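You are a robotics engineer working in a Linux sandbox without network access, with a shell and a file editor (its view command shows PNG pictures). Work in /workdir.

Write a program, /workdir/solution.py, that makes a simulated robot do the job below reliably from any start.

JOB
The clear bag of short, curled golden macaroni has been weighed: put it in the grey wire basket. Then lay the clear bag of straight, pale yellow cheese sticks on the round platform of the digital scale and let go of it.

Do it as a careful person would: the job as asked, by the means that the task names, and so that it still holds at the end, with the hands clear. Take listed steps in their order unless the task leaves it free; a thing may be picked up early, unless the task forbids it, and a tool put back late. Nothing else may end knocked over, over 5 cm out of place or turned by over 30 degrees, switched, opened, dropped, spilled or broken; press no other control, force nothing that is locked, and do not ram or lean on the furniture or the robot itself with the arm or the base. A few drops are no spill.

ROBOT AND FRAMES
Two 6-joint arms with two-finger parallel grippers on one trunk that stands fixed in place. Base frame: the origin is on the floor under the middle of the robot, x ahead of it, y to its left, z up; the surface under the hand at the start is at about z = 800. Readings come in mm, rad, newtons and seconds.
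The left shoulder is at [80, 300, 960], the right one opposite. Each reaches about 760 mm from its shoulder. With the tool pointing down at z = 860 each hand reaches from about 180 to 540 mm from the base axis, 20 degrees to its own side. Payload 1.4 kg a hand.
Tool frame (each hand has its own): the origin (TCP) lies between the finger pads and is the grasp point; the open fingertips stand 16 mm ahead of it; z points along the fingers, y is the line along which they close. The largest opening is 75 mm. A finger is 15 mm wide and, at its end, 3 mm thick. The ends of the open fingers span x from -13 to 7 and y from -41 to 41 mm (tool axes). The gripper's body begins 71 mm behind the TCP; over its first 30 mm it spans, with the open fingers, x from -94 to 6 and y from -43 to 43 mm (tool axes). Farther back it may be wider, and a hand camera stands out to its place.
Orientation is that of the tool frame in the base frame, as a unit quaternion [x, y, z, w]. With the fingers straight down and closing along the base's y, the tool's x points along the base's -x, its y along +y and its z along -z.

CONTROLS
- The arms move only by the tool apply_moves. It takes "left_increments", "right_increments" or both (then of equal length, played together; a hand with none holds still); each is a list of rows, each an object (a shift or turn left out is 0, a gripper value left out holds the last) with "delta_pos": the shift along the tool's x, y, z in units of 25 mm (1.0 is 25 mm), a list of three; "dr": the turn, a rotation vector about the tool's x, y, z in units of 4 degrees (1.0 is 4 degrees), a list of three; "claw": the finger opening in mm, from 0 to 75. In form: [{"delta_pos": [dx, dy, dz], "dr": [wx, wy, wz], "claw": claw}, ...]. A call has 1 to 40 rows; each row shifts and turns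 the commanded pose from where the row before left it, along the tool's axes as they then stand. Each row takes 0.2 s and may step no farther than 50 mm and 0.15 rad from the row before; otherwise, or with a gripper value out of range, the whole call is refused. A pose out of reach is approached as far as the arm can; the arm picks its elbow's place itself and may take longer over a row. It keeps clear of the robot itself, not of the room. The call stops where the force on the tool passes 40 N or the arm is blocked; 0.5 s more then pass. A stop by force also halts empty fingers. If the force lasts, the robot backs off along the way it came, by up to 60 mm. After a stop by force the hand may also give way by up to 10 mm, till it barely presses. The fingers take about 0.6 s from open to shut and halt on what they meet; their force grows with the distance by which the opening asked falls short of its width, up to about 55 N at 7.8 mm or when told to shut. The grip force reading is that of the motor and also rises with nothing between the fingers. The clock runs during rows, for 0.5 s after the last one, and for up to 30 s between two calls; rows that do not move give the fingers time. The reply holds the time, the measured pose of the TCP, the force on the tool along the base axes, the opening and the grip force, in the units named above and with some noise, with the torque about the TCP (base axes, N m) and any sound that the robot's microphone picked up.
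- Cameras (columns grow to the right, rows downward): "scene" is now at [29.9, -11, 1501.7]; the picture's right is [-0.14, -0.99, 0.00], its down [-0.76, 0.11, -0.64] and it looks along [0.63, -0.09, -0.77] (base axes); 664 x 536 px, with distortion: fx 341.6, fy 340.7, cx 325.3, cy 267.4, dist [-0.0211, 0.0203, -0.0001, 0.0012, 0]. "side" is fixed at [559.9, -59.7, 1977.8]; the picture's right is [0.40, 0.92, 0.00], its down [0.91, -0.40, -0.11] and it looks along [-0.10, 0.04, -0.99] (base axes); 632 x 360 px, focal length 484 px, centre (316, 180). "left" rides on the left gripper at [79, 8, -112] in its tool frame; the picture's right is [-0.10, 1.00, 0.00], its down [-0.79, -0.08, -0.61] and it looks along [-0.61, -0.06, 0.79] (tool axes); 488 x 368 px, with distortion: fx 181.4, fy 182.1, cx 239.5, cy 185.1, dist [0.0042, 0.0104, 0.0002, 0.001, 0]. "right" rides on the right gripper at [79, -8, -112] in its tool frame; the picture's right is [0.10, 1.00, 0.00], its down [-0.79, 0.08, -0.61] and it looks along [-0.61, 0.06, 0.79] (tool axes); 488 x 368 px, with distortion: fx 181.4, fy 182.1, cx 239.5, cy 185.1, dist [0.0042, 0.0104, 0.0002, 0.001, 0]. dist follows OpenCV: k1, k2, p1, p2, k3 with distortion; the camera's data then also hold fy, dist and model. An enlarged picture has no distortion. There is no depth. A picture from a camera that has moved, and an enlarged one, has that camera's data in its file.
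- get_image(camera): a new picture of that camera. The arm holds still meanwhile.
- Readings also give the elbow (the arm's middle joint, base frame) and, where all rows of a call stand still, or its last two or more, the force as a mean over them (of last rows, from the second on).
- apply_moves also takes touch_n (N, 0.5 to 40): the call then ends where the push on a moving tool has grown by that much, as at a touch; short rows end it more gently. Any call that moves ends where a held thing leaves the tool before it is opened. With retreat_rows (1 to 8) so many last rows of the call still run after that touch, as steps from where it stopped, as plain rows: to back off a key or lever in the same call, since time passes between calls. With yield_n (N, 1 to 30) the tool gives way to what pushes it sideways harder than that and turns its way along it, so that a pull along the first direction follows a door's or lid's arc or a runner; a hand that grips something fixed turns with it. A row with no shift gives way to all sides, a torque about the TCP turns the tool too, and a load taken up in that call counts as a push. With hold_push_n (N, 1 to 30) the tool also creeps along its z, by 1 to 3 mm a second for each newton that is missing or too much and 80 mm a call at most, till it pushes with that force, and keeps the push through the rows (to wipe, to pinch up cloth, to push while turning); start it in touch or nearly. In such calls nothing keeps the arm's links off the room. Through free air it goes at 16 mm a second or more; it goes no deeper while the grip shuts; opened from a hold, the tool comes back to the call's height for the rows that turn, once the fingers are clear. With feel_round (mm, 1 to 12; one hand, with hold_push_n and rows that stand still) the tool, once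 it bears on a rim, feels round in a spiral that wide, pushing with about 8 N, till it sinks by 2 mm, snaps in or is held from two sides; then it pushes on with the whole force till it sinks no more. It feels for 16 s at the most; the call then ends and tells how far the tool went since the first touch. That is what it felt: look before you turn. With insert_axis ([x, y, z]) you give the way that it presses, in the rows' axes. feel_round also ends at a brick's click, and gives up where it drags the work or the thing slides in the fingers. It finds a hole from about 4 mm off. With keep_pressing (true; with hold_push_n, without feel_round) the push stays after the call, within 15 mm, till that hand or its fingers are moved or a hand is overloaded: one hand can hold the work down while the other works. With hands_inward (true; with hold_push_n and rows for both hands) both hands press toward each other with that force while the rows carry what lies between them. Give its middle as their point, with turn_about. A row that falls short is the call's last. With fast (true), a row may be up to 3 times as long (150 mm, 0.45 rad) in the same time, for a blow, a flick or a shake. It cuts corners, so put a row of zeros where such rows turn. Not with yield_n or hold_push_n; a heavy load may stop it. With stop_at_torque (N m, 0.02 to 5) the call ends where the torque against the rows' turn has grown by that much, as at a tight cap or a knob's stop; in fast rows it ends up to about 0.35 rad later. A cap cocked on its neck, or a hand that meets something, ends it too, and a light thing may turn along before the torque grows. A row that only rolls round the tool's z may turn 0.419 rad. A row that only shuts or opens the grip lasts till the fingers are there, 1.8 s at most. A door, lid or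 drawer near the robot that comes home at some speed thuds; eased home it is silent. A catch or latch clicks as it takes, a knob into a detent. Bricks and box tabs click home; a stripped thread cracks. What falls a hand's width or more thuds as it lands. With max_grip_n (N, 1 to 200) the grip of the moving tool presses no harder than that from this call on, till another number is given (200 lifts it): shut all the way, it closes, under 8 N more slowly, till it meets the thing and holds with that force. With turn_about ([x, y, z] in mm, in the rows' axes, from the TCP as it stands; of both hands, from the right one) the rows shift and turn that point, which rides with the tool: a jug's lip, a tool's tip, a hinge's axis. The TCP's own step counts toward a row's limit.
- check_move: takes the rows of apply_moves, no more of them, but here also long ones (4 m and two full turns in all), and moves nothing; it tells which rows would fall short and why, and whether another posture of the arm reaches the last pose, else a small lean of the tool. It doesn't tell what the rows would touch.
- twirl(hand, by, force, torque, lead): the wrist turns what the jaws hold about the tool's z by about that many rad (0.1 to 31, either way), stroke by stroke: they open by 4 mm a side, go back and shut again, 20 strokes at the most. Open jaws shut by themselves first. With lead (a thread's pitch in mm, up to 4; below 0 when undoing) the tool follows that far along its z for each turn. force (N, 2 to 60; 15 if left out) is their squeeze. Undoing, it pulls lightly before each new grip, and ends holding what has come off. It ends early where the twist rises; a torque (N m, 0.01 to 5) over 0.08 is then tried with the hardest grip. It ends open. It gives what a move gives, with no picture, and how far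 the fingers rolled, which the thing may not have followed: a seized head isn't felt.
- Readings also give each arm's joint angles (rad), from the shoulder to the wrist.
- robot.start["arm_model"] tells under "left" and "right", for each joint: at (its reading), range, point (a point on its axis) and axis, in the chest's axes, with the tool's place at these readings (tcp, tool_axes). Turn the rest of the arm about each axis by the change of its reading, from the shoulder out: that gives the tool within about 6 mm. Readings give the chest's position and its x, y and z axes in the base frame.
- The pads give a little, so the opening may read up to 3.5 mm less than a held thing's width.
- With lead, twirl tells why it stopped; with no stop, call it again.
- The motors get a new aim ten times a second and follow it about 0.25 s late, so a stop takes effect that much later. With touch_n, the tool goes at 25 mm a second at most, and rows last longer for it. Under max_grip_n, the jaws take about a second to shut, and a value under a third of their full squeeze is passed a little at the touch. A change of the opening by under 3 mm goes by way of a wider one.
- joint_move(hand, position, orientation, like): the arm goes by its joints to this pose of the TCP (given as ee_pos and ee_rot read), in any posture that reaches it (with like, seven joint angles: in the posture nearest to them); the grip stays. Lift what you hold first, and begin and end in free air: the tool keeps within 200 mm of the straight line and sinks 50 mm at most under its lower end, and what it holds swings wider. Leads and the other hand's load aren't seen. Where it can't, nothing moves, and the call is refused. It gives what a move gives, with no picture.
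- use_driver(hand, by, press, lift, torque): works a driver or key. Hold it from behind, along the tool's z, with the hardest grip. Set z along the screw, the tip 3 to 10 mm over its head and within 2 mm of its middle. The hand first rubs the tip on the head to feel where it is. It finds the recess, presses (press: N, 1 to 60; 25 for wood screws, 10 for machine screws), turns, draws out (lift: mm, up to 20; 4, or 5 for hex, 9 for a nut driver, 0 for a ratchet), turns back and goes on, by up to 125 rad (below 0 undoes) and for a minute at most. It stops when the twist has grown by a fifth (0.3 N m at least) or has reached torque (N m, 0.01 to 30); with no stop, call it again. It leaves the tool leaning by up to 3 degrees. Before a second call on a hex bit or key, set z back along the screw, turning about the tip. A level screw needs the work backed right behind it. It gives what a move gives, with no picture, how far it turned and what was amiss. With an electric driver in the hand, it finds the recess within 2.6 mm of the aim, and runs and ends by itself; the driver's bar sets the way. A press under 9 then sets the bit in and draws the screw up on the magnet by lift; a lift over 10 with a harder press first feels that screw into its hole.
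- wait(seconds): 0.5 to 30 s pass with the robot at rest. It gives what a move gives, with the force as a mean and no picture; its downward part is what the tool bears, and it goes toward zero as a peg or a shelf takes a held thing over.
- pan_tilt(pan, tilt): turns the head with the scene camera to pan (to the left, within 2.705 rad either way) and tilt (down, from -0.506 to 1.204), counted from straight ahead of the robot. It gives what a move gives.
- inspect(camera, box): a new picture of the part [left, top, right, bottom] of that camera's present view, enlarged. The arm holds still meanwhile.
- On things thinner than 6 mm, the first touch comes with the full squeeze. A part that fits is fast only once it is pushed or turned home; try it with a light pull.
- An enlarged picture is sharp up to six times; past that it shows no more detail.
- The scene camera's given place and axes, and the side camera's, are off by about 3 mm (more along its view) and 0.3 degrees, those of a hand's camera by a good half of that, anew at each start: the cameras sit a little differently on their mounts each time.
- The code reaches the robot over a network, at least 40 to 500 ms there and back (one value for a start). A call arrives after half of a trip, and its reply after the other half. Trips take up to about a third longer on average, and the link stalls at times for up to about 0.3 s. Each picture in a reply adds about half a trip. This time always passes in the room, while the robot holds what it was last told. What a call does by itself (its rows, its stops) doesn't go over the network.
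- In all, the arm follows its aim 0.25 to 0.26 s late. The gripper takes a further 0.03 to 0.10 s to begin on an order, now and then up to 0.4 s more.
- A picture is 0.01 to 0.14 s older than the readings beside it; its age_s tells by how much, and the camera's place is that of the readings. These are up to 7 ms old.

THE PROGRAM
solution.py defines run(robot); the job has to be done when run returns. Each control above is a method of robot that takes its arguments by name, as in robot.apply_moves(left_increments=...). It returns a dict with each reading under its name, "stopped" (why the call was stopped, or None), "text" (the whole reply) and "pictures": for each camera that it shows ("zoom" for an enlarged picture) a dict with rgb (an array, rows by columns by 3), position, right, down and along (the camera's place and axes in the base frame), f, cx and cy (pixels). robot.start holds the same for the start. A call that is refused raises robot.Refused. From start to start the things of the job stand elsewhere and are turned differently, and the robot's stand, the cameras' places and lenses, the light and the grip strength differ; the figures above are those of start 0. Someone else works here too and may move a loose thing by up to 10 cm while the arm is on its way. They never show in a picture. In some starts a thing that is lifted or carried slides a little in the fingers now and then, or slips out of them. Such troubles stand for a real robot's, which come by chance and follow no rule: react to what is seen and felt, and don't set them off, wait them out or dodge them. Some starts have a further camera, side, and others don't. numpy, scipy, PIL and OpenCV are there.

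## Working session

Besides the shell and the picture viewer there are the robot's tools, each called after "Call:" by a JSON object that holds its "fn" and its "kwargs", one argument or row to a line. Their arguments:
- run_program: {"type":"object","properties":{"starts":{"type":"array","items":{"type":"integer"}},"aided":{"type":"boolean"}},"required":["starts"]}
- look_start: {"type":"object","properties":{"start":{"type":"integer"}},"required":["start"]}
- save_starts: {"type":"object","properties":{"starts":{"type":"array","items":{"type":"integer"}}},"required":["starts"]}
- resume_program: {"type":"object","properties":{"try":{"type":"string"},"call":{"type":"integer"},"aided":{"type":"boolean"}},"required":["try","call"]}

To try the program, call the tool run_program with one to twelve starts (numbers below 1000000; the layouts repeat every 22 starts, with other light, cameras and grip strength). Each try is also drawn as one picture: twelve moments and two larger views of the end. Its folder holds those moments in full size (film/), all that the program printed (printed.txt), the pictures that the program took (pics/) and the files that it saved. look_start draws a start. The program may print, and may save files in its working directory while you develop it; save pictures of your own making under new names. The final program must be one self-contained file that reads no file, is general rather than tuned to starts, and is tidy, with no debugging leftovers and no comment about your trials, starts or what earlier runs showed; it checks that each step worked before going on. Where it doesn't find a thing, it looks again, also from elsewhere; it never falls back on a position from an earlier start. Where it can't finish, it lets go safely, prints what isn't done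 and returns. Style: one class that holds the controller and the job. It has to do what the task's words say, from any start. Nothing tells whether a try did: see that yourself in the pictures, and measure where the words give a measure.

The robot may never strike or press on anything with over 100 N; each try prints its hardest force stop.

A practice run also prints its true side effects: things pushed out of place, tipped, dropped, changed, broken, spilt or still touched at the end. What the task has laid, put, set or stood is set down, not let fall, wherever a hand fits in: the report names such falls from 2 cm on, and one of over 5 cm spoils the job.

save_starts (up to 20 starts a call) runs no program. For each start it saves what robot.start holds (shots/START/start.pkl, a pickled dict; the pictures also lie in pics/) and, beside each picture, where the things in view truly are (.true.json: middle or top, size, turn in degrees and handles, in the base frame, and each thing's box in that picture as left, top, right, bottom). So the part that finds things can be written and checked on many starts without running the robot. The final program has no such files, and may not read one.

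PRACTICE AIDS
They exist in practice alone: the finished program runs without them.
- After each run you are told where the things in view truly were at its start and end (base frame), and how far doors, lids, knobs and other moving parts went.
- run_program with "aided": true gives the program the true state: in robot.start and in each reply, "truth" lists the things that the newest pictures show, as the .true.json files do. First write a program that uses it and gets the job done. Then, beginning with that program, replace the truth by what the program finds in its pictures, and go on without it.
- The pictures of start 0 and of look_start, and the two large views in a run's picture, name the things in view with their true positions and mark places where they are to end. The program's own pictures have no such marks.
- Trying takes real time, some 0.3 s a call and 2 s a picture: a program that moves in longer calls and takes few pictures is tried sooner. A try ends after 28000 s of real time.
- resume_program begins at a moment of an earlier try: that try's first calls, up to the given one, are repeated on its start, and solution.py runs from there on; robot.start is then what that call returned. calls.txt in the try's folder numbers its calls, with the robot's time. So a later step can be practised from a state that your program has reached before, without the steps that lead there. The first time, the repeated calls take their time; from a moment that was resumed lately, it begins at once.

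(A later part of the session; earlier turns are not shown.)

```bash
cd /workdir && wc main.py && cat main.py | sed -n 1,420p
```

```text
  711  4312 38554 main.py
"""Put the macaroni bag in the wire basket, then lay the cheese stick bag on the scale.

Lengths are in mm and angles in degrees, in the base frame.
A hand pose is [x, y, z, heading, lean, roll]: the fingers lean from straight down toward
the heading, and at roll 0 they close along a level line.
A frame is [x, y, turn]: the scale's lies in its platform, the basket's in its middle.
"""
import cv2
import numpy as np
from scipy.spatial.transform import Rotation


class BagWeigher:
    SIDE = {"left": 1, "right": -1}
    MACARONI, CHEESE = "macaroni bag", "cheese stick bag"
    HUE = {MACARONI: 45.0, CHEESE: 50.0}

    TABLE = 800.0
    PLATFORM = TABLE + 36
    PANEL = TABLE + 28
    BASKET_FLOOR = TABLE + 5
    RIM = TABLE + 147
    # Height, weight and contrast of the basket's rings, from its floor to its rim.
    RINGS = ((3, 0.22, 0.3), (40, 0.07, 0.3), (78, 0.07, 0.3), (116, 0.07, 0.3), (147, 0.57, 0.5))
    BAG_TOP, FLAP_SHIFT = 16.0, 15.0
    WORK_MIDDLE, WORK_HALF = np.array([570.0, 0.0]), np.array([270.0, 540.0])

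    OPEN, FINGERTIP = 75.0, 16.0
    GRIP_N, PRESS_N = 32.0, 11.0
    # Thickness of a pinched fold that is trusted at once, and of the thinnest that is ever carried.
    FIRM_FOLD, THIN_FOLD = {MACARONI: 4.5, CHEESE: 3.0}, 1.5
    HIGH = RIM + 90
    ATTEMPTS = 8

    class Unfinished(Exception):
        """The job cannot be taken any farther."""

    def __init__(self, robot):
        self.robot = robot
        self.state = robot.start
        self.arms = {hand: self.arm_geometry(robot.start["arm_model"][hand]) for hand in self.SIDE}
        self.command = {hand: self.measured(hand) for hand in self.SIDE}
        self.pose = {hand: np.r_[place, np.degrees(np.arctan2(-axes[0, 1], axes[1, 1])), 0, 0]
                     for hand, (place, axes) in self.command.items()}
        self.views = dict(robot.start["pictures"])
        self.white = {}
        self.hue = dict(self.HUE)
        self.scale = self.basket = None
        self.carrier = None
        self.pinched_at = np.zeros(2)
        self.least_fold = self.THIN_FOLD

    # ------------------------------------------------------------------ geometry

    @staticmethod
    def unit(angle):
        return np.stack([np.cos(np.radians(angle)), np.sin(np.radians(angle))], -1)

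    def to_frame(self, points, frame):
        offset = points[..., :2] - frame[:2]
        return np.stack([offset @ self.unit(frame[2]), offset @ self.unit(frame[2] + 90)], -1)

    def from_frame(self, points, frame):
        return frame[:2] + points @ self.unit(frame[2] + np.array([0, 90]))

    @staticmethod
    def differ(frame, other):
        return np.linalg.norm(frame[:2] - other[:2]) > 18 or abs(np.sin(np.radians(frame[2] - other[2]))) > 0.1

    @staticmethod
    def outline_distance(points, half, corner):
        """Distance to a rounded rectangle about the origin, negative inside it."""
        beyond = np.abs(points) - half + corner
        return np.linalg.norm(np.maximum(beyond, 0), axis=-1) + np.minimum(beyond.max(-1), 0) - corner

    def basket_half(self, z):
        """Half length and half width of the basket's tapering wall at height z."""
        share = np.clip((np.asarray(z) - self.TABLE) / (self.RIM - self.TABLE), 0, 1)
        return np.array([137.0, 97.0]) + 9.5 * share[..., None]

    def outside_basket(self, points):
        return self.outline_distance(self.to_frame(points, self.basket), self.basket_half(points[..., 2]), 22)

    def outside_scale(self, points):
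        return self.outline_distance(self.to_frame(points, self.scale) + [32, 0], np.array([96, 62]), 15)

    def support(self, place):
        """Height of the surface under a place."""
        if self.outside_scale(place) < 0:
            return self.PLATFORM
        if self.outside_basket(np.r_[place[:2], self.TABLE]) < 0:
            return self.BASKET_FLOOR
        return self.TABLE

    # ------------------------------------------------------------------ reach and clearance

    def arm_geometry(self, model):
        """Link lengths and limits of an arm, in the upright plane that it works in."""
        chest = np.array(self.state["chest position"])
        points, axes, limits = np.array(model["point"]) + chest, np.array(model["axis"]), np.array(model["range"])
        wrist = points[6] + axes[6] * ((points[5] - points[6]) @ axes[6])
        outward = np.cross(axes[1], [0, 0, 1])
        chain = np.array([[(p - points[0]) @ outward, p[2]] for p in (points[1], points[3], points[4], wrist)])
        links = np.diff(chain, axis=0)
        bends = -np.diff(np.r_[np.pi / 2, np.arctan2(links[:, 1], links[:, 0])])
        bend_limits = np.array([limits[j] - model["at"][j] + bend for j, bend in zip((1, 3, 4), bends)])
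        bend_limits[1, 0] = max(bend_limits[1, 0], 0.3)
        return {"pivot": points[0, :2], "shoulder": chain[0], "lengths": np.linalg.norm(links, axis=1),
                "bend limits": bend_limits + [0.06, -0.06], "roll limit": limits[6, 1] - 0.2,
                "wrist": np.array(model["tool_axes"]) @ (wrist - chest - model["tcp"])}

    @staticmethod
    def tool_axes(poses):
        heading, lean, roll = np.moveaxis(np.radians(poses[..., 3:]), -1, 0)
        z = np.stack([np.cos(heading) * np.sin(lean), np.sin(heading) * np.sin(lean), -np.cos(lean)], -1)
        level = np.stack([-np.sin(heading), np.cos(heading), np.zeros_like(heading)], -1)
        y = level * np.cos(roll)[..., None] + np.cross(z, level) * np.sin(roll)[..., None]
        return np.stack([np.cross(y, z), y, z], -1)

    def bearing(self, hand, place):
        out = place[..., :2] - self.arms[hand]["pivot"]
        return np.degrees(np.arctan2(out[..., 1], out[..., 0]))

    def reachable(self, hand, poses):
        arm, axes = self.arms[hand], self.tool_axes(poses)
        upper, fore, last = arm["lengths"]
        wrist = poses[..., :3] + axes @ arm["wrist"]
        out = wrist[..., :2] - arm["pivot"]
        radius = np.linalg.norm(out, axis=-1)
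        out = out / radius[..., None]
        slope = np.arctan2(axes[..., 2, 2], (axes[..., :2, 2] * out).sum(-1))
        ahead = radius - last * np.cos(slope) - arm["shoulder"][0]
        above = wrist[..., 2] - last * np.sin(slope) - arm["shoulder"][1]
        elbow = np.arccos(np.clip((ahead ** 2 + above ** 2 - upper ** 2 - fore ** 2) / (2 * upper * fore), -1, 1))
        rise = np.arctan2(above, ahead) + np.arctan2(fore * np.sin(elbow), upper + fore * np.cos(elbow))
        bends = np.stack([np.pi / 2 - rise, elbow, rise - elbow - slope], -1)
        roll_cos = (axes[..., :2, 0] * out).sum(-1) * np.sin(slope) - axes[..., 2, 0] * np.cos(slope)
        within = (bends > arm["bend limits"][:, 0]) & (bends < arm["bend limits"][:, 1])
        return within.all(-1) & (roll_cos > np.cos(arm["roll limit"]))

    def leaned(self, hand, poses):
        """The poses with the least added lean that brings them in reach, and where that works."""
        added = np.arange(0.0, 72, 2)
        trials = np.repeat(poses[..., None, :], len(added), -2)
        trials[..., 4] += added
        good = self.reachable(hand, trials) & (trials[..., 4] <= 75)
        result = poses.copy()
        result[..., 4] += added[good.argmax(-1)]
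        return result, good.any(-1)

    def clearance(self, poses, gap):
        """Room between the hand, as a set of balls, and the table, scale and basket."""
        balls = [(85, 0, -120, 22), (45, 0, -130, 12), (-44, 0, -125, 38), (-44, 0, -166, 42), (-44, 0, -215, 50)]
        for side in (-1, 1):
            balls += [(x, side * 30, -84, 16) for x in (-80, -44, -8)]
            balls += [(x, side * (gap / 2 + 14), -64, 16) for x in (-80, -44, -8)]
        fingers = [(x, side * (gap / 2 + 3), z, 10) for side in (-1, 1) for x, z in ((-3, 6), (-8, -15), (-35, -38))]
        balls = np.array(balls + fingers, float)
        points = poses[..., None, :3] + np.einsum("...ij,kj->...ki", self.tool_axes(poses), balls[:, :3])
        z = points[..., 2]
        basket = np.hypot(self.outside_basket(points), np.maximum(z - self.RIM, 0)) - 3
        scale = np.hypot(np.maximum(self.outside_scale(points), 0), np.maximum(z - self.PLATFORM, 0))
        below = np.minimum(scale, z - self.TABLE)
        below[..., -len(fingers):] = np.inf
        return (np.minimum(basket, below) - balls[:, 3]).min(-1)

    def plan_descent(self, hand, spots, costs, surface, top, gap, rolls=(0,), most_lean=50):
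        """The best upright way from the top down to fingertips on one of the spots, or None."""
        turns, rolls = np.meshgrid(np.arange(-75, 76, 7.5), rolls)
        turns, rolls = turns.ravel(), rolls.ravel()
        bottom = surface + self.FINGERTIP
        heights = np.linspace(top, bottom, int((top - bottom) / 20) + 2)
        poses = np.zeros((len(spots), len(turns), len(heights), 6))
        poses[..., :2] = spots[:, None, None]
        poses[..., 2] = heights
        poses[..., 3] = self.bearing(hand, spots.mean(0)) + turns[:, None]
        poses[..., 5] = rolls[:, None]
        lean = self.leaned(hand, poses[:, :, -1])[0][..., 4]
        poses[..., :2] -= (self.FINGERTIP * np.sin(np.radians(lean))[..., None] * self.unit(poses[:, :, 0, 3]))[:, :, None]
        poses, good = self.leaned(hand, poses)
        low = heights <= bottom + 50
        poses[:, :, low, 4] = poses[:, :, low, 4].max(-1, keepdims=True)
        room, lean = self.clearance(poses, gap).min(-1), poses[:, :, -1, 4]
        score = np.minimum(room, 30) - 0.3 * lean - 0.05 * np.abs(turns) - costs[:, None]
        score[~good.all(-1) | (room < 3) | (lean > most_lean)] = -np.inf
        best = np.unravel_index(score.argmax(), score.shape)
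        return poses[best] if np.isfinite(score[best]) else None

    # ------------------------------------------------------------------ motion

    def measured(self, hand):
        return np.array(self.state[hand + "_ee_pos"], float), Rotation.from_quat(self.state[hand + "_ee_rot"]).as_matrix()

    def fingertips(self, hand):
        place, axes = self.measured(hand)
        return place + self.FINGERTIP * axes[:, 2]

    def send(self, hand, rows, **options):
        """Plays rows; if they are cut short, the command starts again from where the hand is."""
        self.state = self.robot.apply_moves(**{hand + "_increments": rows}, **options)
        if self.state["stopped"] or "out of reach" in self.state["text"]:
            self.command[hand] = self.measured(hand)
            self.pose[hand][:3] = self.command[hand][0]
            return False
        return True

    def follow(self, hand, poses, step):
        """Goes through the poses at no more than step mm a row; tells whether it got there."""
        poses = np.atleast_2d(poses)
        if not len(poses):
            return True
        place, axes = self.command[hand]
        rows = []
        for pose, goal_axes in zip(poses, self.tool_axes(poses)):
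            shift, turn = pose[:3] - place, Rotation.from_matrix(axes.T @ goal_axes).as_rotvec()
            count = int(max(np.linalg.norm(shift) / step, np.linalg.norm(turn) / 0.11)) + 1
            for i in range(count):
                row_axes = axes @ Rotation.from_rotvec(turn * i / count).as_matrix()
                rows.append({"delta_pos": (shift @ row_axes / count / 25).tolist(),
                             "dr": (np.degrees(turn) / count / 4).tolist()})
            place, axes = pose[:3].copy(), goal_axes
        passed = np.vstack([self.pose[hand], poses])
        self.command[hand], self.pose[hand] = (place, axes), poses[-1].copy()
        for first in range(0, len(rows), 40):
            if not self.send(hand, rows[first:first + 40]):
                nearest = np.linalg.norm(passed[:, :3] - self.pose[hand][:3], axis=1).argmin()
                self.pose[hand][3:] = passed[nearest, 3:]
                return False
        return True

    def line(self, hand, start, end):
        """Poses along a straight line, without its start, leaned and if need be turned to be in reach."""
        count = int(max(np.linalg.norm(end[:3] - start[:3]) / 35, np.abs(end[3:] - start[3:]).max() / 6)) + 1
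        wanted = np.linspace(start, end, count + 1)[1:]
        trials = np.repeat(wanted[:, None], 11, 1)
        trials[..., 3] = np.linspace(wanted[:, 3], self.bearing(hand, wanted), 11).T
        trials, good = self.leaned(hand, trials)
        return trials[np.arange(count), good.argmax(1)]

    def travel(self, hand, goal, lowest):
        """Up, across and down to the goal, as low as leaves room for the hand and its load."""
        here, gap = self.pose[hand], self.state[hand + "_finger_gap"]
        for height in np.r_[np.arange(lowest, self.HIGH, 30), self.HIGH]:
            up, over = here.copy(), goal.copy()
            up[2], over[2] = max(height, here[2]), max(height, goal[2])
            across = self.line(hand, up, over)
            if height < self.HIGH:
                needed = min(25, self.clearance(np.array([up, over]), gap).min()) - 1
                load_room = np.abs(self.outside_basket(across)).min() if self.carrier else np.inf
                if self.clearance(across, gap).min() >= needed and load_room > 75:
                    break
        return self.follow(hand, np.vstack([self.line(hand, here, up), across, self.line(hand, over, goal)]), 36)

    def park(self, hand):
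        """Takes a hand high and aside, out of the head camera's view of the work."""
        side = self.SIDE[hand]
        goal = self.leaned(hand, np.array([300, side * 420, self.HIGH, side * 20, 10, 0], float))[0]
        for _ in range(3):
            if np.allclose(self.pose[hand], goal) or self.travel(hand, goal, self.HIGH):
                return
        raise self.Unfinished(f"the {hand} arm is blocked")

    def set_grip(self, hand, opening):
        for _ in range(2):
            if self.send(hand, [{"claw": opening}] * 2, max_grip_n=self.GRIP_N):
                return

    def narrow(self, hand):
        """Makes an empty hand slimmer; opens it again if something stands between the fingers."""
        self.set_grip(hand, self.OPEN / 2)
        if self.state[hand + "_finger_gap"] > self.OPEN / 2 + 4:
            self.set_grip(hand, self.OPEN)

    def touch_down(self, hand, way, surface, force):
        """Follows a way down, then feels for the surface and presses on it with that force.

        The soft arm lags the command in proportion to the push, and the hand yields sideways,
        which the command makes up for. Tells whether the surface was met where it should be.
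        """
        goal = way[-1]
        pose = goal.copy()
        pose[2] += 28
        if not self.follow(hand, np.vstack([way[way[:, 2] > pose[2] + 10], pose]), 22):
            return False
        while pose[2] > surface - 60:
            before, axes = self.measured(hand)
            lean = np.degrees(np.arctan2(axes[:2, 2] @ self.unit(goal[3]), -axes[2, 2]))
            pose[:2] = goal[:2] + np.clip(pose[:2] - goal[:2] - 0.5 * (before[:2] - goal[:2]), -18, 18)
            pose[4] = goal[4] + np.clip(pose[4] - goal[4] - 0.5 * (lean - goal[4]), -5, 0)
            pose[2] -= 7
            pose = self.leaned(hand, pose)[0]
            if not self.follow(hand, pose, 5):
                return False
            z, push = self.measured(hand)[0][2], self.state[hand + "_ft_force"][2]
            lag, stalled = z - pose[2], before[2] - z < 3
            if (stalled and lag > 16 and push >= force) or lag > 20 + 3 * force or (lag > 12 and push > force + 5):
                return z < goal[2] + 45
        return False

    def slide(self, hand, way, height, step):
        """Goes up or down a way to that height."""
        heights = np.linspace(self.pose[hand][2], height, int(abs(height - self.pose[hand][2]) / 20) + 2)[1:]
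        poses = np.column_stack([np.interp(heights, way[::-1, 2], column) for column in way[::-1].T])
        poses[:, 2] = heights
        return self.follow(hand, self.leaned(hand, poses)[0], step)

    # ------------------------------------------------------------------ pictures

    @staticmethod
    def camera_matrix(picture):
        lens = np.array([[picture["f"], 0, picture["cx"]], [0, picture["f"], picture["cy"]], [0, 0, 1]])
        return lens @ np.array([picture["right"], picture["down"], picture["along"]])

    def turn_head(self, pan):
        self.state = self.robot.pan_tilt(pan=pan, tilt=0.9)
        self.views["scene"] = self.robot.get_image(camera="scene")["pictures"]["scene"]

    def look(self, point, radius, camera="scene"):
        """An enlarged, white-balanced picture of the surroundings of a point."""
        view = self.views[camera]
        height, width = view["rgb"].shape[:2]
        u, v, depth = self.camera_matrix(view) @ (point - view["position"])
        half = np.minimum(view["f"] * radius / depth * np.array([1, height / width]), [width / 2, height / 2])
        middle = np.clip([u / depth, v / depth], half, [width, height] - half)
        box = [int(edge) for edge in np.r_[middle - half, middle + half]]
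        picture = dict(self.robot.inspect(camera=camera, box=box)["pictures"]["zoom"])
        picture["rgb"] = cv2.GaussianBlur(picture["rgb"].astype(np.float32), (0, 0), 0.6)
        if camera not in self.white:
            self.white[camera] = self.table_white(picture)
        picture["rgb"] /= self.white[camera]
        return picture

    def flatten(self, picture, frame, half, z, pitch):
        """The level plane at height z as seen from above: rows along the frame's x, columns along its y."""
        corner = np.r_[self.from_frame(-half, frame), z] - picture["position"]
        plane = np.column_stack([np.r_[self.unit(frame[2] + 90) * pitch, 0], np.r_[self.unit(frame[2]) * pitch, 0], corner])
        rows, columns = (2 * half / pitch).astype(int) + 1
        return cv2.warpPerspective(picture["rgb"], self.camera_matrix(picture) @ plane, (columns, rows),
                                   flags=cv2.INTER_LINEAR | cv2.WARP_INVERSE_MAP)

    def table_white(self, picture):
        pixels = self.flatten(picture, np.r_[self.WORK_MIDDLE + [30, 0], 0], np.array([170, 400]), self.TABLE, 4)
        pixels = pixels.reshape(-1, 3)
        pale = pixels[(pixels.min(1) > 0.7 * pixels.max(1)) & (pixels.max(1) < 252)]
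        if len(pale) < 100:
            return np.full(3, 255, np.float32)
        return np.median(pale[pale.sum(1) >= np.median(pale.sum(1))], axis=0)

    # ------------------------------------------------------------------ finding things

    def best_frame(self, picture, likeness, middle, half, turns, pitch):
        """The frame within half of the middle at which the likeness peaks, and that peak."""
        best, found = -np.inf, None
        for turn in turns:
            frame = np.r_[middle, turn]
            span = np.ceil(np.abs(self.unit(turn + np.array([0, 90]))) @ half / pitch) * pitch
            scores = likeness(picture, frame, span, pitch)
            peak = np.unravel_index(scores.argmax(), scores.shape)
            if scores[peak] > best:
                best, found = scores[peak], np.r_[self.from_frame(np.array(peak) * pitch - span, frame), turn]
        return found, best

    def scale_likeness(self, picture, frame, span, pitch):
        """Correlation with the scale's dark panel, its display and its red and blue keys."""
        half = np.array([24, 60])
        points = np.moveaxis(np.mgrid[-24:25:pitch, -60:61:pitch], 0, -1)
        template = np.full(points.shape[:2] + (3,), 0.95, np.float32)
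        for y, size, colour in ((0, (17, 56.5), (0.25, 0.31, 0.36)), (24.5, (11, 25), (0.68, 0.8, 0.7)),
                                (-19, (9, 8.5), (1.0, 0.5, 0.58)), (-42, (9, 8.5), (0.58, 0.74, 0.86))):
            inside = np.clip(0.5 - self.outline_distance(points - [0, y], np.array(size), 3) / pitch, 0, 1)
            template += inside[..., None] * (np.array(colour) - template)
        panel = np.r_[self.from_frame(np.array([-100, 0]), frame), frame[2]]
        seen = np.clip(self.flatten(picture, panel, span + half, self.PANEL, pitch), 0.2, 1.1)
        stress_colour = (3 * np.eye(3) - 2 / 3).astype(np.float32)
        return cv2.matchTemplate(cv2.transform(seen, stress_colour), cv2.transform(template, stress_colour),
                                 cv2.TM_CCOEFF_NORMED)

    def basket_likeness(self, picture, frame, span, pitch):
        """How much of the basket's wire rings, the thick rim above all, shows as dark lines."""
        margin = 160 // pitch
        rows, columns = (2 * span / pitch).astype(int) + 1
        total = np.zeros((rows, columns), np.float32)
        grey = dict(picture, rgb=picture["rgb"][..., 2])
        for height, weight, contrast in self.RINGS:
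            z = self.TABLE + height
            plane = np.log(self.flatten(grey, frame, span + margin * pitch, z, pitch) + 0.1)
            half = np.round(self.basket_half(z) / pitch).astype(int)
            for axis, across in enumerate(np.eye(2, dtype=int)):
                beside = np.minimum(np.roll(plane, 6 // pitch, axis), np.roll(plane, -6 // pitch, axis))
                length = 2 * (half[1 - axis] - 20 // pitch) + 1
                lines = cv2.blur(np.clip((beside - plane) / contrast, 0, 1), (length, 1) if axis == 0 else (1, length))
                lines = cv2.dilate(lines, np.ones(1 + 2 * across, np.uint8))
                for side in (-1, 1):
                    row, column = margin + side * half[axis] * across
                    total += weight / 4 * lines[row:row + rows, column:column + columns]
        return total

    def find_scale(self, picture, guess, half, spread=180):
        frame, _ = self.best_frame(picture, self.scale_likeness, guess[:2], half, guess[2] + np.arange(-spread, spread, 6), 4)
        frame, score = self.best_frame(picture, self.scale_likeness, frame[:2], np.array([16, 16]),
                                       frame[2] + np.arange(-7, 7.5), 1)
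        return frame if score > 0.55 else None

    def find_basket(self, picture, guess, half, spread=90):
        frame, score = self.best_frame(picture, self.basket_likeness, guess[:2], half,
                                       guess[2] + np.arange(-spread, spread, 2), 2)
        return frame if score > 0.3 else None

    @staticmethod
    def snack_colour(rgb):
        """Where a white-balanced picture has the yellow of the snacks, with hue and saturation."""
        hue, saturation, value = cv2.split(cv2.cvtColor(rgb, cv2.COLOR_RGB2HSV))
        return (hue > 39.5) & (hue < 58) & (saturation > 0.27) & (value > 0.25), hue, saturation

    def find_bags(self, picture):
        """Bag-sized patches of snack pieces, each with its middle, outline, area, hue and support."""
        frame, z, pitch = np.r_[self.WORK_MIDDLE, 0], self.TABLE + self.BAG_TOP, 2
        plane = self.flatten(picture, frame, self.WORK_HALF, z, pitch)
        yellow, hue, saturation = self.snack_colour(plane)
        disc = cv2.getStructuringElement(cv2.MORPH_ELLIPSE, (9, 9))
```

```bash
cd /workdir && sed -n 420,900p main.py
```

```text
        disc = cv2.getStructuringElement(cv2.MORPH_ELLIPSE, (9, 9))
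        solid = cv2.morphologyEx(yellow.astype(np.uint8), cv2.MORPH_OPEN, np.ones((2, 2), np.uint8))
        solid = cv2.morphologyEx(cv2.morphologyEx(solid, cv2.MORPH_CLOSE, disc), cv2.MORPH_OPEN, disc)
        count, labels = cv2.connectedComponents(cv2.dilate(solid, disc))
        eye, bags = picture["position"], []
        for label in range(1, count):
            patch = (labels == label) & yellow
            area = patch.sum() * pitch ** 2
            if not 1200 < area < 15000 or np.median(saturation[patch]) > 0.57:
                continue
            points = np.argwhere(patch) * pitch + self.WORK_MIDDLE - self.WORK_HALF
            raised = eye[:2] + (points - eye[:2]) * (eye[2] - self.PLATFORM - self.BAG_TOP) / (eye[2] - z)
            if self.support(raised.mean(0)) == self.PLATFORM:
                points = raised
            outline = cv2.convexHull(points.astype(np.float32))
            moments = cv2.moments(outline)
            middle = np.array([moments["m10"], moments["m01"]]) / moments["m00"]
            bags.append({"middle": middle, "outline": outline[:, 0], "area": area, "support": self.support(middle),
                         "hue": float(np.median(hue[patch])), "flap": self.flap_side(plane, patch)})
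        return bags

    @staticmethod
    def flap_side(plane, patch):
        """The way from a bag's contents to its empty flap, which lies opposite the white label."""
        pixels = np.argwhere(patch)
        hull = cv2.fillConvexPoly(np.zeros(patch.shape, np.float32), cv2.convexHull(pixels[:, ::-1].copy()), 1)
        whiteness = cv2.blur(hull * np.clip(plane[..., 2] - 0.6, 0, None), (11, 11))
        away = pixels.mean(0) - np.unravel_index(whiteness.argmax(), whiteness.shape)
        return away / np.linalg.norm(away)

    def pick_out(self, name, bags):
        """The named bag: the macaroni is the more golden, the cheese sticks the paler yellow."""
        bags = sorted(bags, key=lambda bag: -bag["area"])[:2]
        if len(bags) == 2 and abs(bags[0]["hue"] - bags[1]["hue"]) > 2:
            return (min if name == self.MACARONI else max)(bags, key=lambda bag: bag["hue"])
        for bag in bags:
            if min(self.hue, key=lambda kind: abs(self.hue[kind] - bag["hue"])) == name:
                return bag
        return None

    def survey(self, name):
        """With the hands aside, finds the scale, the basket and the named bag."""
        for hand in self.SIDE:
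            self.park(hand)
        middle = np.r_[self.WORK_MIDDLE, self.TABLE]
        looks = [("scene", 0, 0, 540), ("scene", 0, 0, 400), ("scene", 0.3, 250, 420), ("scene", -0.3, -250, 420)]
        if "side" in self.views:
            looks.append(("side", 0, 0, 700))
        scale = basket = bag = None
        for camera, pan, aside, radius in looks:
            if abs(self.state["head pan, tilt"][0] - pan) > 0.05:
                self.turn_head(pan)
            picture = self.look(middle + [0, aside, 0], radius, camera)
            if scale is None:
                scale = self.find_scale(picture, np.r_[self.WORK_MIDDLE, 0], self.WORK_HALF - 80)
            if basket is None:
                basket = self.find_basket(picture, np.r_[self.WORK_MIDDLE, 0], self.WORK_HALF - 100)
            if scale is not None and basket is not None:
                self.scale, self.basket = scale, basket
                bag = self.pick_out(name, self.find_bags(picture))
                if bag is not None:
                    break
        if abs(self.state["head pan, tilt"][0]) > 0.05:
            self.turn_head(0)
        if bag is None:
            missing = "scale" if scale is None else "basket" if basket is None else name
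            raise self.Unfinished(f"the {missing} is nowhere to be seen")
        self.hue[name] = bag["hue"]
        return bag

    def unchanged(self, bag):
        """Whether the bag and the basket, as far as the arm lets them show, are still where they were."""
        picture = self.look(np.r_[self.WORK_MIDDLE, self.TABLE], 540)
        basket, _ = self.best_frame(picture, self.basket_likeness, self.basket[:2], np.array([110, 110]),
                                    self.basket[2] + np.arange(-12, 13, 2), 2)
        inside = [min(cv2.pointPolygonTest(bag["outline"], point.tolist(), True) for point in seen["outline"])
                  for seen in self.find_bags(picture)]
        return max(inside, default=-np.inf) > -12 and not self.differ(basket, self.basket)

    def place_has_moved(self, name):
        """Looks at the bag's place anew and keeps what it finds."""
        known, find = (self.basket, self.find_basket) if name == self.MACARONI else (self.scale, self.find_scale)
        seen = find(self.look(np.r_[known[:2], self.PLATFORM], 340), known, np.array([120, 120]), 30)
        if seen is None or not self.differ(seen, known):
            return False
        known[:] = seen
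        return True

    def hand_view(self, hand):
        """A picture of the hand's camera, where it shows snacks, and each pixel's distance from the fingertips."""
        picture = self.robot.get_image(camera=hand)["pictures"][hand]
        u, v, depth = self.camera_matrix(picture) @ (self.fingertips(hand) - picture["position"])
        rgb = picture["rgb"].astype(np.float32)
        pale = rgb[(rgb.min(2) > 0.7 * rgb.max(2)) & (rgb.sum(2) > np.median(rgb.sum(2)))]
        yellow = self.snack_colour(rgb / (np.median(pale, axis=0) if len(pale) else np.float32(255)))[0]
        yellow = cv2.morphologyEx(yellow.astype(np.uint8), cv2.MORPH_OPEN, np.ones((3, 3), np.uint8)) > 0
        rows, columns = np.indices(yellow.shape)
        return picture, yellow, np.hypot(columns - u / depth, rows - v / depth) * depth / picture["f"]

    def holding(self, hand):
        """Whether the shut fingers stand apart, or the hand's camera sees snacks at their tips."""
        if self.state[hand + "_finger_gap"] > 1.0:
            return True
        _, yellow, distance = self.hand_view(hand)
        return yellow[distance < 35].mean() > 0.15

    def stays_behind(self, hand, way, height):
        """Raises the open hand; tells whether the bag moves in its picture as a thing at rest does."""
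        spot, views = self.fingertips(hand), [self.hand_view(hand)]
        self.slide(hand, way, height, 10)
        views.append(self.hand_view(hand))
        spot_rows, bag_rows = [], []
        for picture, yellow, distance in views:
            rows = np.nonzero(yellow & (distance < 75))[0]
            if len(rows) < 200:
                return True
            _, v, depth = self.camera_matrix(picture) @ (spot - picture["position"])
            spot_rows.append(v / depth)
            bag_rows.append(np.percentile(rows, 80))
        return bag_rows[0] - bag_rows[1] > 0.25 * (spot_rows[0] - spot_rows[1])

    # ------------------------------------------------------------------ the job

    def whole_middle(self, bag):
        """The middle of a bag with its empty flap."""
        return bag["middle"] + self.FLAP_SHIFT * bag["flap"]

    def in_place(self, name, bag):
        if name == self.MACARONI:
            return self.outside_basket(np.r_[bag["middle"], self.RIM]) < 0
        return bag["support"] == self.PLATFORM and np.linalg.norm(self.whole_middle(bag) - self.scale[:2]) < 27

    def plan_pinch(self, hand, bag):
        offsets = np.array([[0, 0]] + [r * self.unit(a) for r in (12, 24) for a in range(0, 360, 45)])
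        costs = 0.03 * (offsets ** 2).sum(1)
        top = self.HIGH if bag["support"] == self.BASKET_FLOOR else bag["support"] + 130
        most_lean = 50 if bag["support"] == self.PLATFORM else 38
        return self.plan_descent(hand, bag["middle"] + offsets, costs, bag["support"], top, self.OPEN, most_lean=most_lean)

    def plan_release(self, hand, name):
        if name == self.CHEESE:
            heading = self.bearing(hand, self.scale)
            for _ in range(2):
                spot = self.from_frame(self.pinched_at, np.r_[self.scale[:2], heading])
                way = self.plan_descent(hand, spot[None], np.zeros(1), self.PLATFORM, self.PLATFORM + 90,
                                        self.OPEN, most_lean=58)
                heading = heading if way is None else way[-1, 3]
            return way
        offsets = np.array([(x, y) for x in range(-60, 61, 15) for y in (-20, 0, 20)], float)
        return self.plan_descent(hand, self.from_frame(offsets, self.basket), np.linalg.norm(offsets * [0.1, 0.2], axis=1),
                                 self.BASKET_FLOOR, self.HIGH, self.OPEN)

    def choose_hand(self, name, bag):
        """The hand that best reaches both the bag and its place, and its way down to the bag if there is one."""
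        ends = np.array([bag["middle"], (self.basket if name == self.MACARONI else self.scale)[:2]])
        hands = sorted(self.SIDE, key=lambda hand: np.linalg.norm(ends - self.arms[hand]["pivot"], axis=1).sum())
        hands = [hand for hand in hands if self.plan_release(hand, name) is not None]
        if not hands:
            raise self.Unfinished(f"the place for the {name} is out of reach")
        for hand in hands:
            way = self.plan_pinch(hand, bag)
            if way is not None:
                return hand, way
        return hands[0], None

    def draw_nearer(self, hand, bag):
        """Slides a bag that lies too far off for a pinch nearer, with the shut fingertips on it."""
        inward = self.bearing(hand, bag["middle"]) + 180
        spots = bag["middle"] + np.outer([0, 15, 30], self.unit(inward))
        way = self.plan_descent(hand, spots, np.array([0, 3, 8]), self.TABLE, self.TABLE + 110, 0, (-90, 90), 56)
        if way is None or bag["support"] != self.TABLE:
            raise self.Unfinished("the bag lies out of reach")

        def merit(turn):
            track = bag["middle"] + np.outer([40, 70, 100], self.unit(inward + turn))
            track = np.column_stack([track, np.full(len(track), self.TABLE)])
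            return min(80, self.outside_scale(track).min(), self.outside_basket(track).min()) - 0.1 * abs(turn)

        pull = 100 * self.unit(inward + max(range(-60, 61, 15), key=merit))
        self.set_grip(hand, 0)
        if self.travel(hand, way[0], self.TABLE + 130) and self.touch_down(hand, way, self.TABLE, 4):
            self.follow(hand, self.pose[hand] + np.r_[pull, 0, 0, 0, 0], 8)

    def pick_up(self, hand, bag, way, trust):
        """Presses the open fingers on the bag, pinches a fold and lifts it a little; tells whether it is firm."""
        self.set_grip(hand, self.OPEN)
        if not self.travel(hand, way[0], self.HIGH - 60) or not (trust or self.unchanged(bag)):
            return False
        if not self.touch_down(hand, way, bag["support"], self.PRESS_N):
            self.slide(hand, way, way[0, 2], 15)
            return False
        self.set_grip(hand, 0)
        self.carrier = hand
        spot = way[-1, :3] + self.FINGERTIP * self.tool_axes(way[-1])[:, 2]
        self.pinched_at = self.to_frame(spot, np.r_[self.whole_middle(bag), way[-1, 3]])
        self.slide(hand, way, self.measured(hand)[0][2] + 40, 8)
        if self.state[hand + "_finger_gap"] >= self.least_fold:
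            return True
        self.least_fold = max(self.least_fold - 1, self.THIN_FOLD)
        if self.state[hand + "_finger_gap"] < 1.0 or not self.set_down(hand, way, bag["support"]):
            self.release(hand, way, self.pose[hand][2])
        return False

    def set_down(self, hand, way, surface):
        """Lowers the load to the foot of a way and lets go of it; tells whether it landed."""
        down = way[way[:, 2] < self.pose[hand][2] + 1]
        if not self.touch_down(hand, down if len(down) else way[-1:], surface, 0):
            return False
        self.release(hand, way, self.measured(hand)[0][2] + 8)
        return True

    def release(self, hand, way, height):
        """Opens with no weight on the bag, works it off a finger that it clings to, and backs out."""
        for attempt in range(4):
            self.slide(hand, way, height, 6)
            if attempt:
                self.set_grip(hand, self.OPEN / 2)
            self.set_grip(hand, self.OPEN)
            if self.stays_behind(hand, way, height + 35):
                break
        self.carrier = None
        self.slide(hand, way, max(way[0, 2], self.pose[hand][2]), 14)

    def deliver(self, hand, name):
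        """Carries the held bag over its place, makes sure the place is still there and sets it down."""
        surface = self.BASKET_FLOOR if name == self.MACARONI else self.PLATFORM
        for attempt in range(5):
            way = self.plan_release(hand, name)
            if way is None:
                raise self.Unfinished(f"the place for the {name} is out of reach")
            arrived = self.travel(hand, way[0], self.PLATFORM + 90)
            if not self.holding(hand):
                print(f"The {name} slipped from the fingers; looking for it again.")
                self.carrier = None
                return
            sliding_out = self.state[hand + "_finger_gap"] < self.THIN_FOLD
            if not arrived or (attempt < 3 and not sliding_out and self.place_has_moved(name)):
                continue
            if self.set_down(hand, way, surface):
                return
        raise self.Unfinished(f"the {name} could not be set down in its place")

    def put_away(self, name):
        """Brings one bag to its place and sees that it lies there."""
        last, self.least_fold = None, self.FIRM_FOLD[name]
        for _ in range(self.ATTEMPTS):
            bag = self.survey(name)
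            if self.in_place(name, bag):
                return
            seen = np.r_[bag["middle"], self.basket[:2]]
            seen_before = last is not None and np.abs(seen - last).max() < 8
            last = seen
            self.pinched_at = np.zeros(2)
            hand, way = self.choose_hand(name, bag)
            if way is None:
                self.draw_nearer(hand, bag)
            elif self.pick_up(hand, bag, way, seen_before):
                self.deliver(hand, name)
        if not self.in_place(name, self.survey(name)):
            raise self.Unfinished(f"the {name} does not lie in its place")

    def give_up(self):
        """Lays a held bag on what is under it, opens the hand and takes both hands away."""
        hand = self.carrier
        try:
            if hand:
                here, surface = self.pose[hand], self.support(self.pose[hand][:2])
                way = np.vstack([here, self.line(hand, here, np.r_[here[:2], surface + self.FINGERTIP, here[3:]])])
                if not self.set_down(hand, way, surface):
                    self.release(hand, way, self.pose[hand][2])
            for hand in self.SIDE:
                self.park(hand)
        except (self.Unfinished, self.robot.Refused) as trouble:
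            print(f"The hands could not be taken away ({trouble}).")

    def run(self):
        todo = "put the macaroni bag in the basket and lay the cheese stick bag on the scale"
        try:
            self.turn_head(0)
            for hand in self.SIDE:
                self.narrow(hand)
            self.put_away(self.MACARONI)
            todo = "lay the cheese stick bag on the scale"
            self.put_away(self.CHEESE)
            print("Done: the macaroni bag is in the basket and the cheese stick bag lies on the scale.")
        except (self.Unfinished, self.robot.Refused) as trouble:
            print(f"Not done: {todo} ({trouble}).")
            self.give_up()


def run(robot):
    BagWeigher(robot).run()
```

```bash
cd /workdir && cat dev.py && cat place.py && ls runs | tail -30 && grep -n "find_bags\|REDO\|in_place" runs/022_start40/detail.txt | head -40
```

```text
import pickle, sys, inspect as _inspect
np.set_printoptions(precision=1,suppress=True,linewidth=200)
class Spy:
    def __init__(s,robot):
        s.robot=robot; s.start=robot.start; s.Refused=robot.Refused; s.log=[]; s.f=open('detail.txt','w'); s.job=None; s.T={}; s.n=0
        s.see(robot.start)
    def see(s,r):
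        for t in r.get('truth') or []:
            n=t['name']
            if n[:4] in('maca','chee','deli','digi'):
                c=np.array(t['centre']); o=s.T.get(n)
                if o is None or np.linalg.norm(c-o)>6:
                    s.T[n]=c; print('      T',n[:4],c,t.get('yaw',''),'lowcorner %d top %d'%(min(k[2] for k in t['corners']),t['top_z']) if 'corners' in t else '',file=s.f)
    def __getattr__(s,name):
        def call(**kw):
            r=getattr(s.robot,name)(**kw); s.n+=1
            tag='/'.join([f.function for f in _inspect.stack(0)[1:7] if f.function not in('send','follow','run','put_away','<module>')][:2][::-1])
            for k,v in r.get('pictures',{}).items(): s.log.append(dict(cam=k,pic=v,truth=r.get('truth'),tag=tag,n=s.n))
            if name=='apply_moves':
                h='left' if 'left_increments' in kw else 'right'; pc=s.job.command[h][0]; p=np.array(r[h+'_ee_pos'])
                print(f"{s.n} [{r['time_s']:.0f}] {tag} {h[0]} p{p} e{p-pc} ori{s.job.pose[h][3:]} F{np.array(r[h+'_ft_force']).round().astype(int)} gap {r[h+'_finger_gap']} gf {r[h+'_finger_force']}",(r['stopped'] or '')[:110],'OUTOFREACH' if 'out of reach' in r['text'] else '',[l for l in r['text'].split('\n') if 'sound' in l or 'hear' in l] or '',file=s.f,flush=True)
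            else: print(s.n,name,tag,file=s.f)
            s.see(r); return r
        return call
def run(robot):
    spy=Spy(robot); j=BagWeigher(spy); spy.job=j
    vary(j,spy)
    def wrap(n):
        fn=getattr(j,n)
        def g(*a,**k):
            r=fn(*a,**k)
            sh=lambda r:{a:(round(b,1) if isinstance(b,float) else b) for a,b in r.items() if a!='outline'} if isinstance(r,dict) else r
            txt=r
            if n=='plan_descent' and r is not None: txt=f'{r[0]} {r[-1]} room {j.clearance(r,a[5]).min():.0f}'
            if n=='best_frame':
                if a[-1]!=1 and len(a[-2])!=9: return r
                txt=(r[0],round(float(r[1]),2))
            if n=='find_bags': txt=[sh(b) for b in r]
            print('    >',n,sh(txt),file=spy.f,flush=True); return r
        setattr(j,n,g)
    for n in('plan_descent','best_frame','find_bags','unchanged','stays_behind','holding','in_place','touch_down','place_has_moved','pick_up'): wrap(n)
    try: j.run()
    finally: pickle.dump(spy.log,open('log.pkl','wb'))

def vary(j,spy):
    import random
    rng=random.Random(str(j.state['left_ee_pos'])+str(j.state['right_ee_pos'])); fn=j.put_away
    def g(name):
        if VARY: j.GRIP_N,j.PRESS_N=rng.choice(VARY)
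        print('    # COND',name[:4],j.GRIP_N,j.PRESS_N,file=spy.f); return fn(name)
    j.put_away=g
VARY=[]
import re,glob,sys,numpy as np
np.set_printoptions(precision=0,suppress=True,linewidth=200)
def nums(s): return [float(x) for x in re.findall(r'-?\d+\.?\d*',s)]
u=lambda a:np.array([np.cos(np.radians(a)),np.sin(np.radians(a))])
fr=lambda v,a:np.array([v@u(a),v@u(a+90)])
R=[]
for pre in sys.argv[1:]:
  for f in sorted(glob.glob(f'runs/{pre}_*/detail.txt')):
    T={};name='';cur=None;bag=None;sc=None;hov=None
    for l in open(f):
        m=re.match(r'\s+T (\w+) \[(.*?)\]',l)
        if m: T[m[1]]=np.array(nums(m[2])); continue
        if '# COND' in l: name=l.split()[2]; continue
        if name!='chee': continue
        if '> find_bags' in l and tag.startswith('survey'):
            bs=eval(l.split('find_bags',1)[1].replace('array','np.array')); b=max(bs,key=lambda b:b['hue']) if bs else None
            if b: bag=b; T0=T['chee'][:2].copy()
            if cur and 'rel' in cur:
                R.append((f.split('/')[1],cur,fr(T['chee'][:2]-cur['rel'],cur['rh']),T['chee'][:2]-T['digi'][:2]-[30,0],fr(b['middle']+15*b['flap']-cur['rel'],cur['rh'])))
            cur=None
        m=re.match(r'\d+ inspect (\S+)',l)
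        if m: tag=m[1]
        m=re.match(r'(\d+) \[(\d+)\] (\S+) (\w) p\[(.*?)\] e\[(.*?)\] ori\[(.*?)\] F\[(.*?)\] gap (\S+)',l)
        if m:
            p=np.array(nums(m[5]));o=nums(m[7]);e=np.array(nums(m[6])); tip=p[:2]+16*np.sin(np.radians(o[1]))*u(o[0])
            if m[3]=='pick_up/travel': hov=tip-e[:2]
            if m[3]=='pick_up/set_grip' and float(m[9])<60:
                wm=bag['middle']+15*bag['flap']
                cur=dict(est=fr(wm-tip,o[0]),true=fr(T0-tip,o[0]),planned=fr(wm-hov,o[0]),flap=fr(15*bag['flap'],o[0]),lean=o[1],h=m[4])
            if m[3]=='deliver/travel' and cur: cur['d']=1
            if m[3]=='release/set_grip' and cur and 'd' in cur: cur['rel']=tip;cur['rh']=o[0]
for n,c,fin,off,seen in R: print(n,c['h'],'lean %2.0f'%c['lean'],'est',c['est'],'planned',c['planned'],'flap',c['flap'],'true0',c['true'],'final',fin,'seen',seen,'off',off)
for key in('est','planned','flap','true'):
  for i in(0,1):
    x=np.array([r[1][key][i] for r in R]); y=np.array([r[2][i] for r in R]); A=np.c_[x,np.ones(len(x))]; w=np.linalg.lstsq(A,y,rcond=None)[0]
    print(key,i,'slope %.2f bias %.1f resid %.1f raw(y-x) %.1f y rms %.1f'%(*w,np.std(y-A@w),np.sqrt(np.mean((y-x)**2)),np.sqrt(np.mean(y**2))))
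019_start46
019_start53
019_start54
019_start56
019_start78
020_start40
021_start1
021_start11
021_start13
021_start18
021_start19
021_start2
021_start3
021_start4
021_start5
021_start6
021_start7
021_start8
022_start1
022_start23
022_start40
022_start41
022_start47
022_start48
022_start49
022_start50
022_start51
022_start52
022_start62
022_start63
14:    > find_bags [{'middle': array([549.5,  11. ]), 'area': np.int64(10584), 'support': 836.0, 'hue': 45.0, 'flap': array([-0.4, -0.9])}, {'middle': array([569.2, 171. ]), 'area': np.int64(6788), 'support': 800.0, 'hue': 49.5, 'flap': array([ 0.8, -0.5])}]
15:    > in_place False
22:    > find_bags [{'middle': array([549.7,  10.7]), 'area': np.int64(9168), 'support': 836.0, 'hue': 44.7, 'flap': array([-0.3, -1. ])}, {'middle': array([569.2, 170.9]), 'area': np.int64(6816), 'support': 800.0, 'hue': 49.2, 'flap': array([ 0.8, -0.5])}]
65:    > find_bags [{'middle': array([542.1,   6.9]), 'area': np.int64(9264), 'support': 836.0, 'hue': 44.7, 'flap': array([-0.5, -0.9])}, {'middle': array([569.2, 171. ]), 'area': np.int64(6776), 'support': 800.0, 'hue': 49.4, 'flap': array([ 0.8, -0.5])}]
66:    > in_place False
114:    > find_bags [{'middle': array([ 439.2, -185.8]), 'area': np.int64(8144), 'support': 805.0, 'hue': 44.6, 'flap': array([-0.9, -0.5])}, {'middle': array([569.2, 171. ]), 'area': np.int64(6788), 'support': 800.0, 'hue': 49.5, 'flap': array([ 0.8, -0.5])}]
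115:    > in_place True
119:    > find_bags [{'middle': array([ 439.2, -185.8]), 'area': np.int64(8128), 'support': 805.0, 'hue': 44.6, 'flap': array([-0.9, -0.5])}, {'middle': array([569.2, 171.1]), 'area': np.int64(6772), 'support': 800.0, 'hue': 49.6, 'flap': array([ 0.8, -0.5])}]
120:    > in_place False
129:    > find_bags [{'middle': array([ 439.1, -185.8]), 'area': np.int64(8120), 'support': 805.0, 'hue': 44.6, 'flap': array([-0.9, -0.5])}, {'middle': array([569.2, 171. ]), 'area': np.int64(6800), 'support': 800.0, 'hue': 49.5, 'flap': array([ 0.8, -0.5])}]
180:    > find_bags [{'middle': array([ 439.2, -185.8]), 'area': np.int64(8132), 'support': 805.0, 'hue': 44.6, 'flap': array([-0.9, -0.5])}, {'middle': array([531.3,   1.2]), 'area': np.int64(5260), 'support': 836.0, 'hue': 49.0, 'flap': array([-0.9, -0.3])}]
181:    > in_place False
190:    > find_bags [{'middle': array([ 439.2, -185.8]), 'area': np.int64(8076), 'support': 805.0, 'hue': 44.5, 'flap': array([-0.9, -0.5])}, {'middle': array([531. ,   1.3]), 'area': np.int64(5256), 'support': 836.0, 'hue': 49.0, 'flap': array([-0.9, -0.3])}]
241:    > find_bags [{'middle': array([ 439.2, -185.8]), 'area': np.int64(8144), 'support': 805.0, 'hue': 44.6, 'flap': array([-0.9, -0.5])}, {'middle': array([543.2,  19.1]), 'area': np.int64(4416), 'support': 836.0, 'hue': 49.0, 'flap': array([-0.7, -0.7])}]
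242:    > in_place True
```

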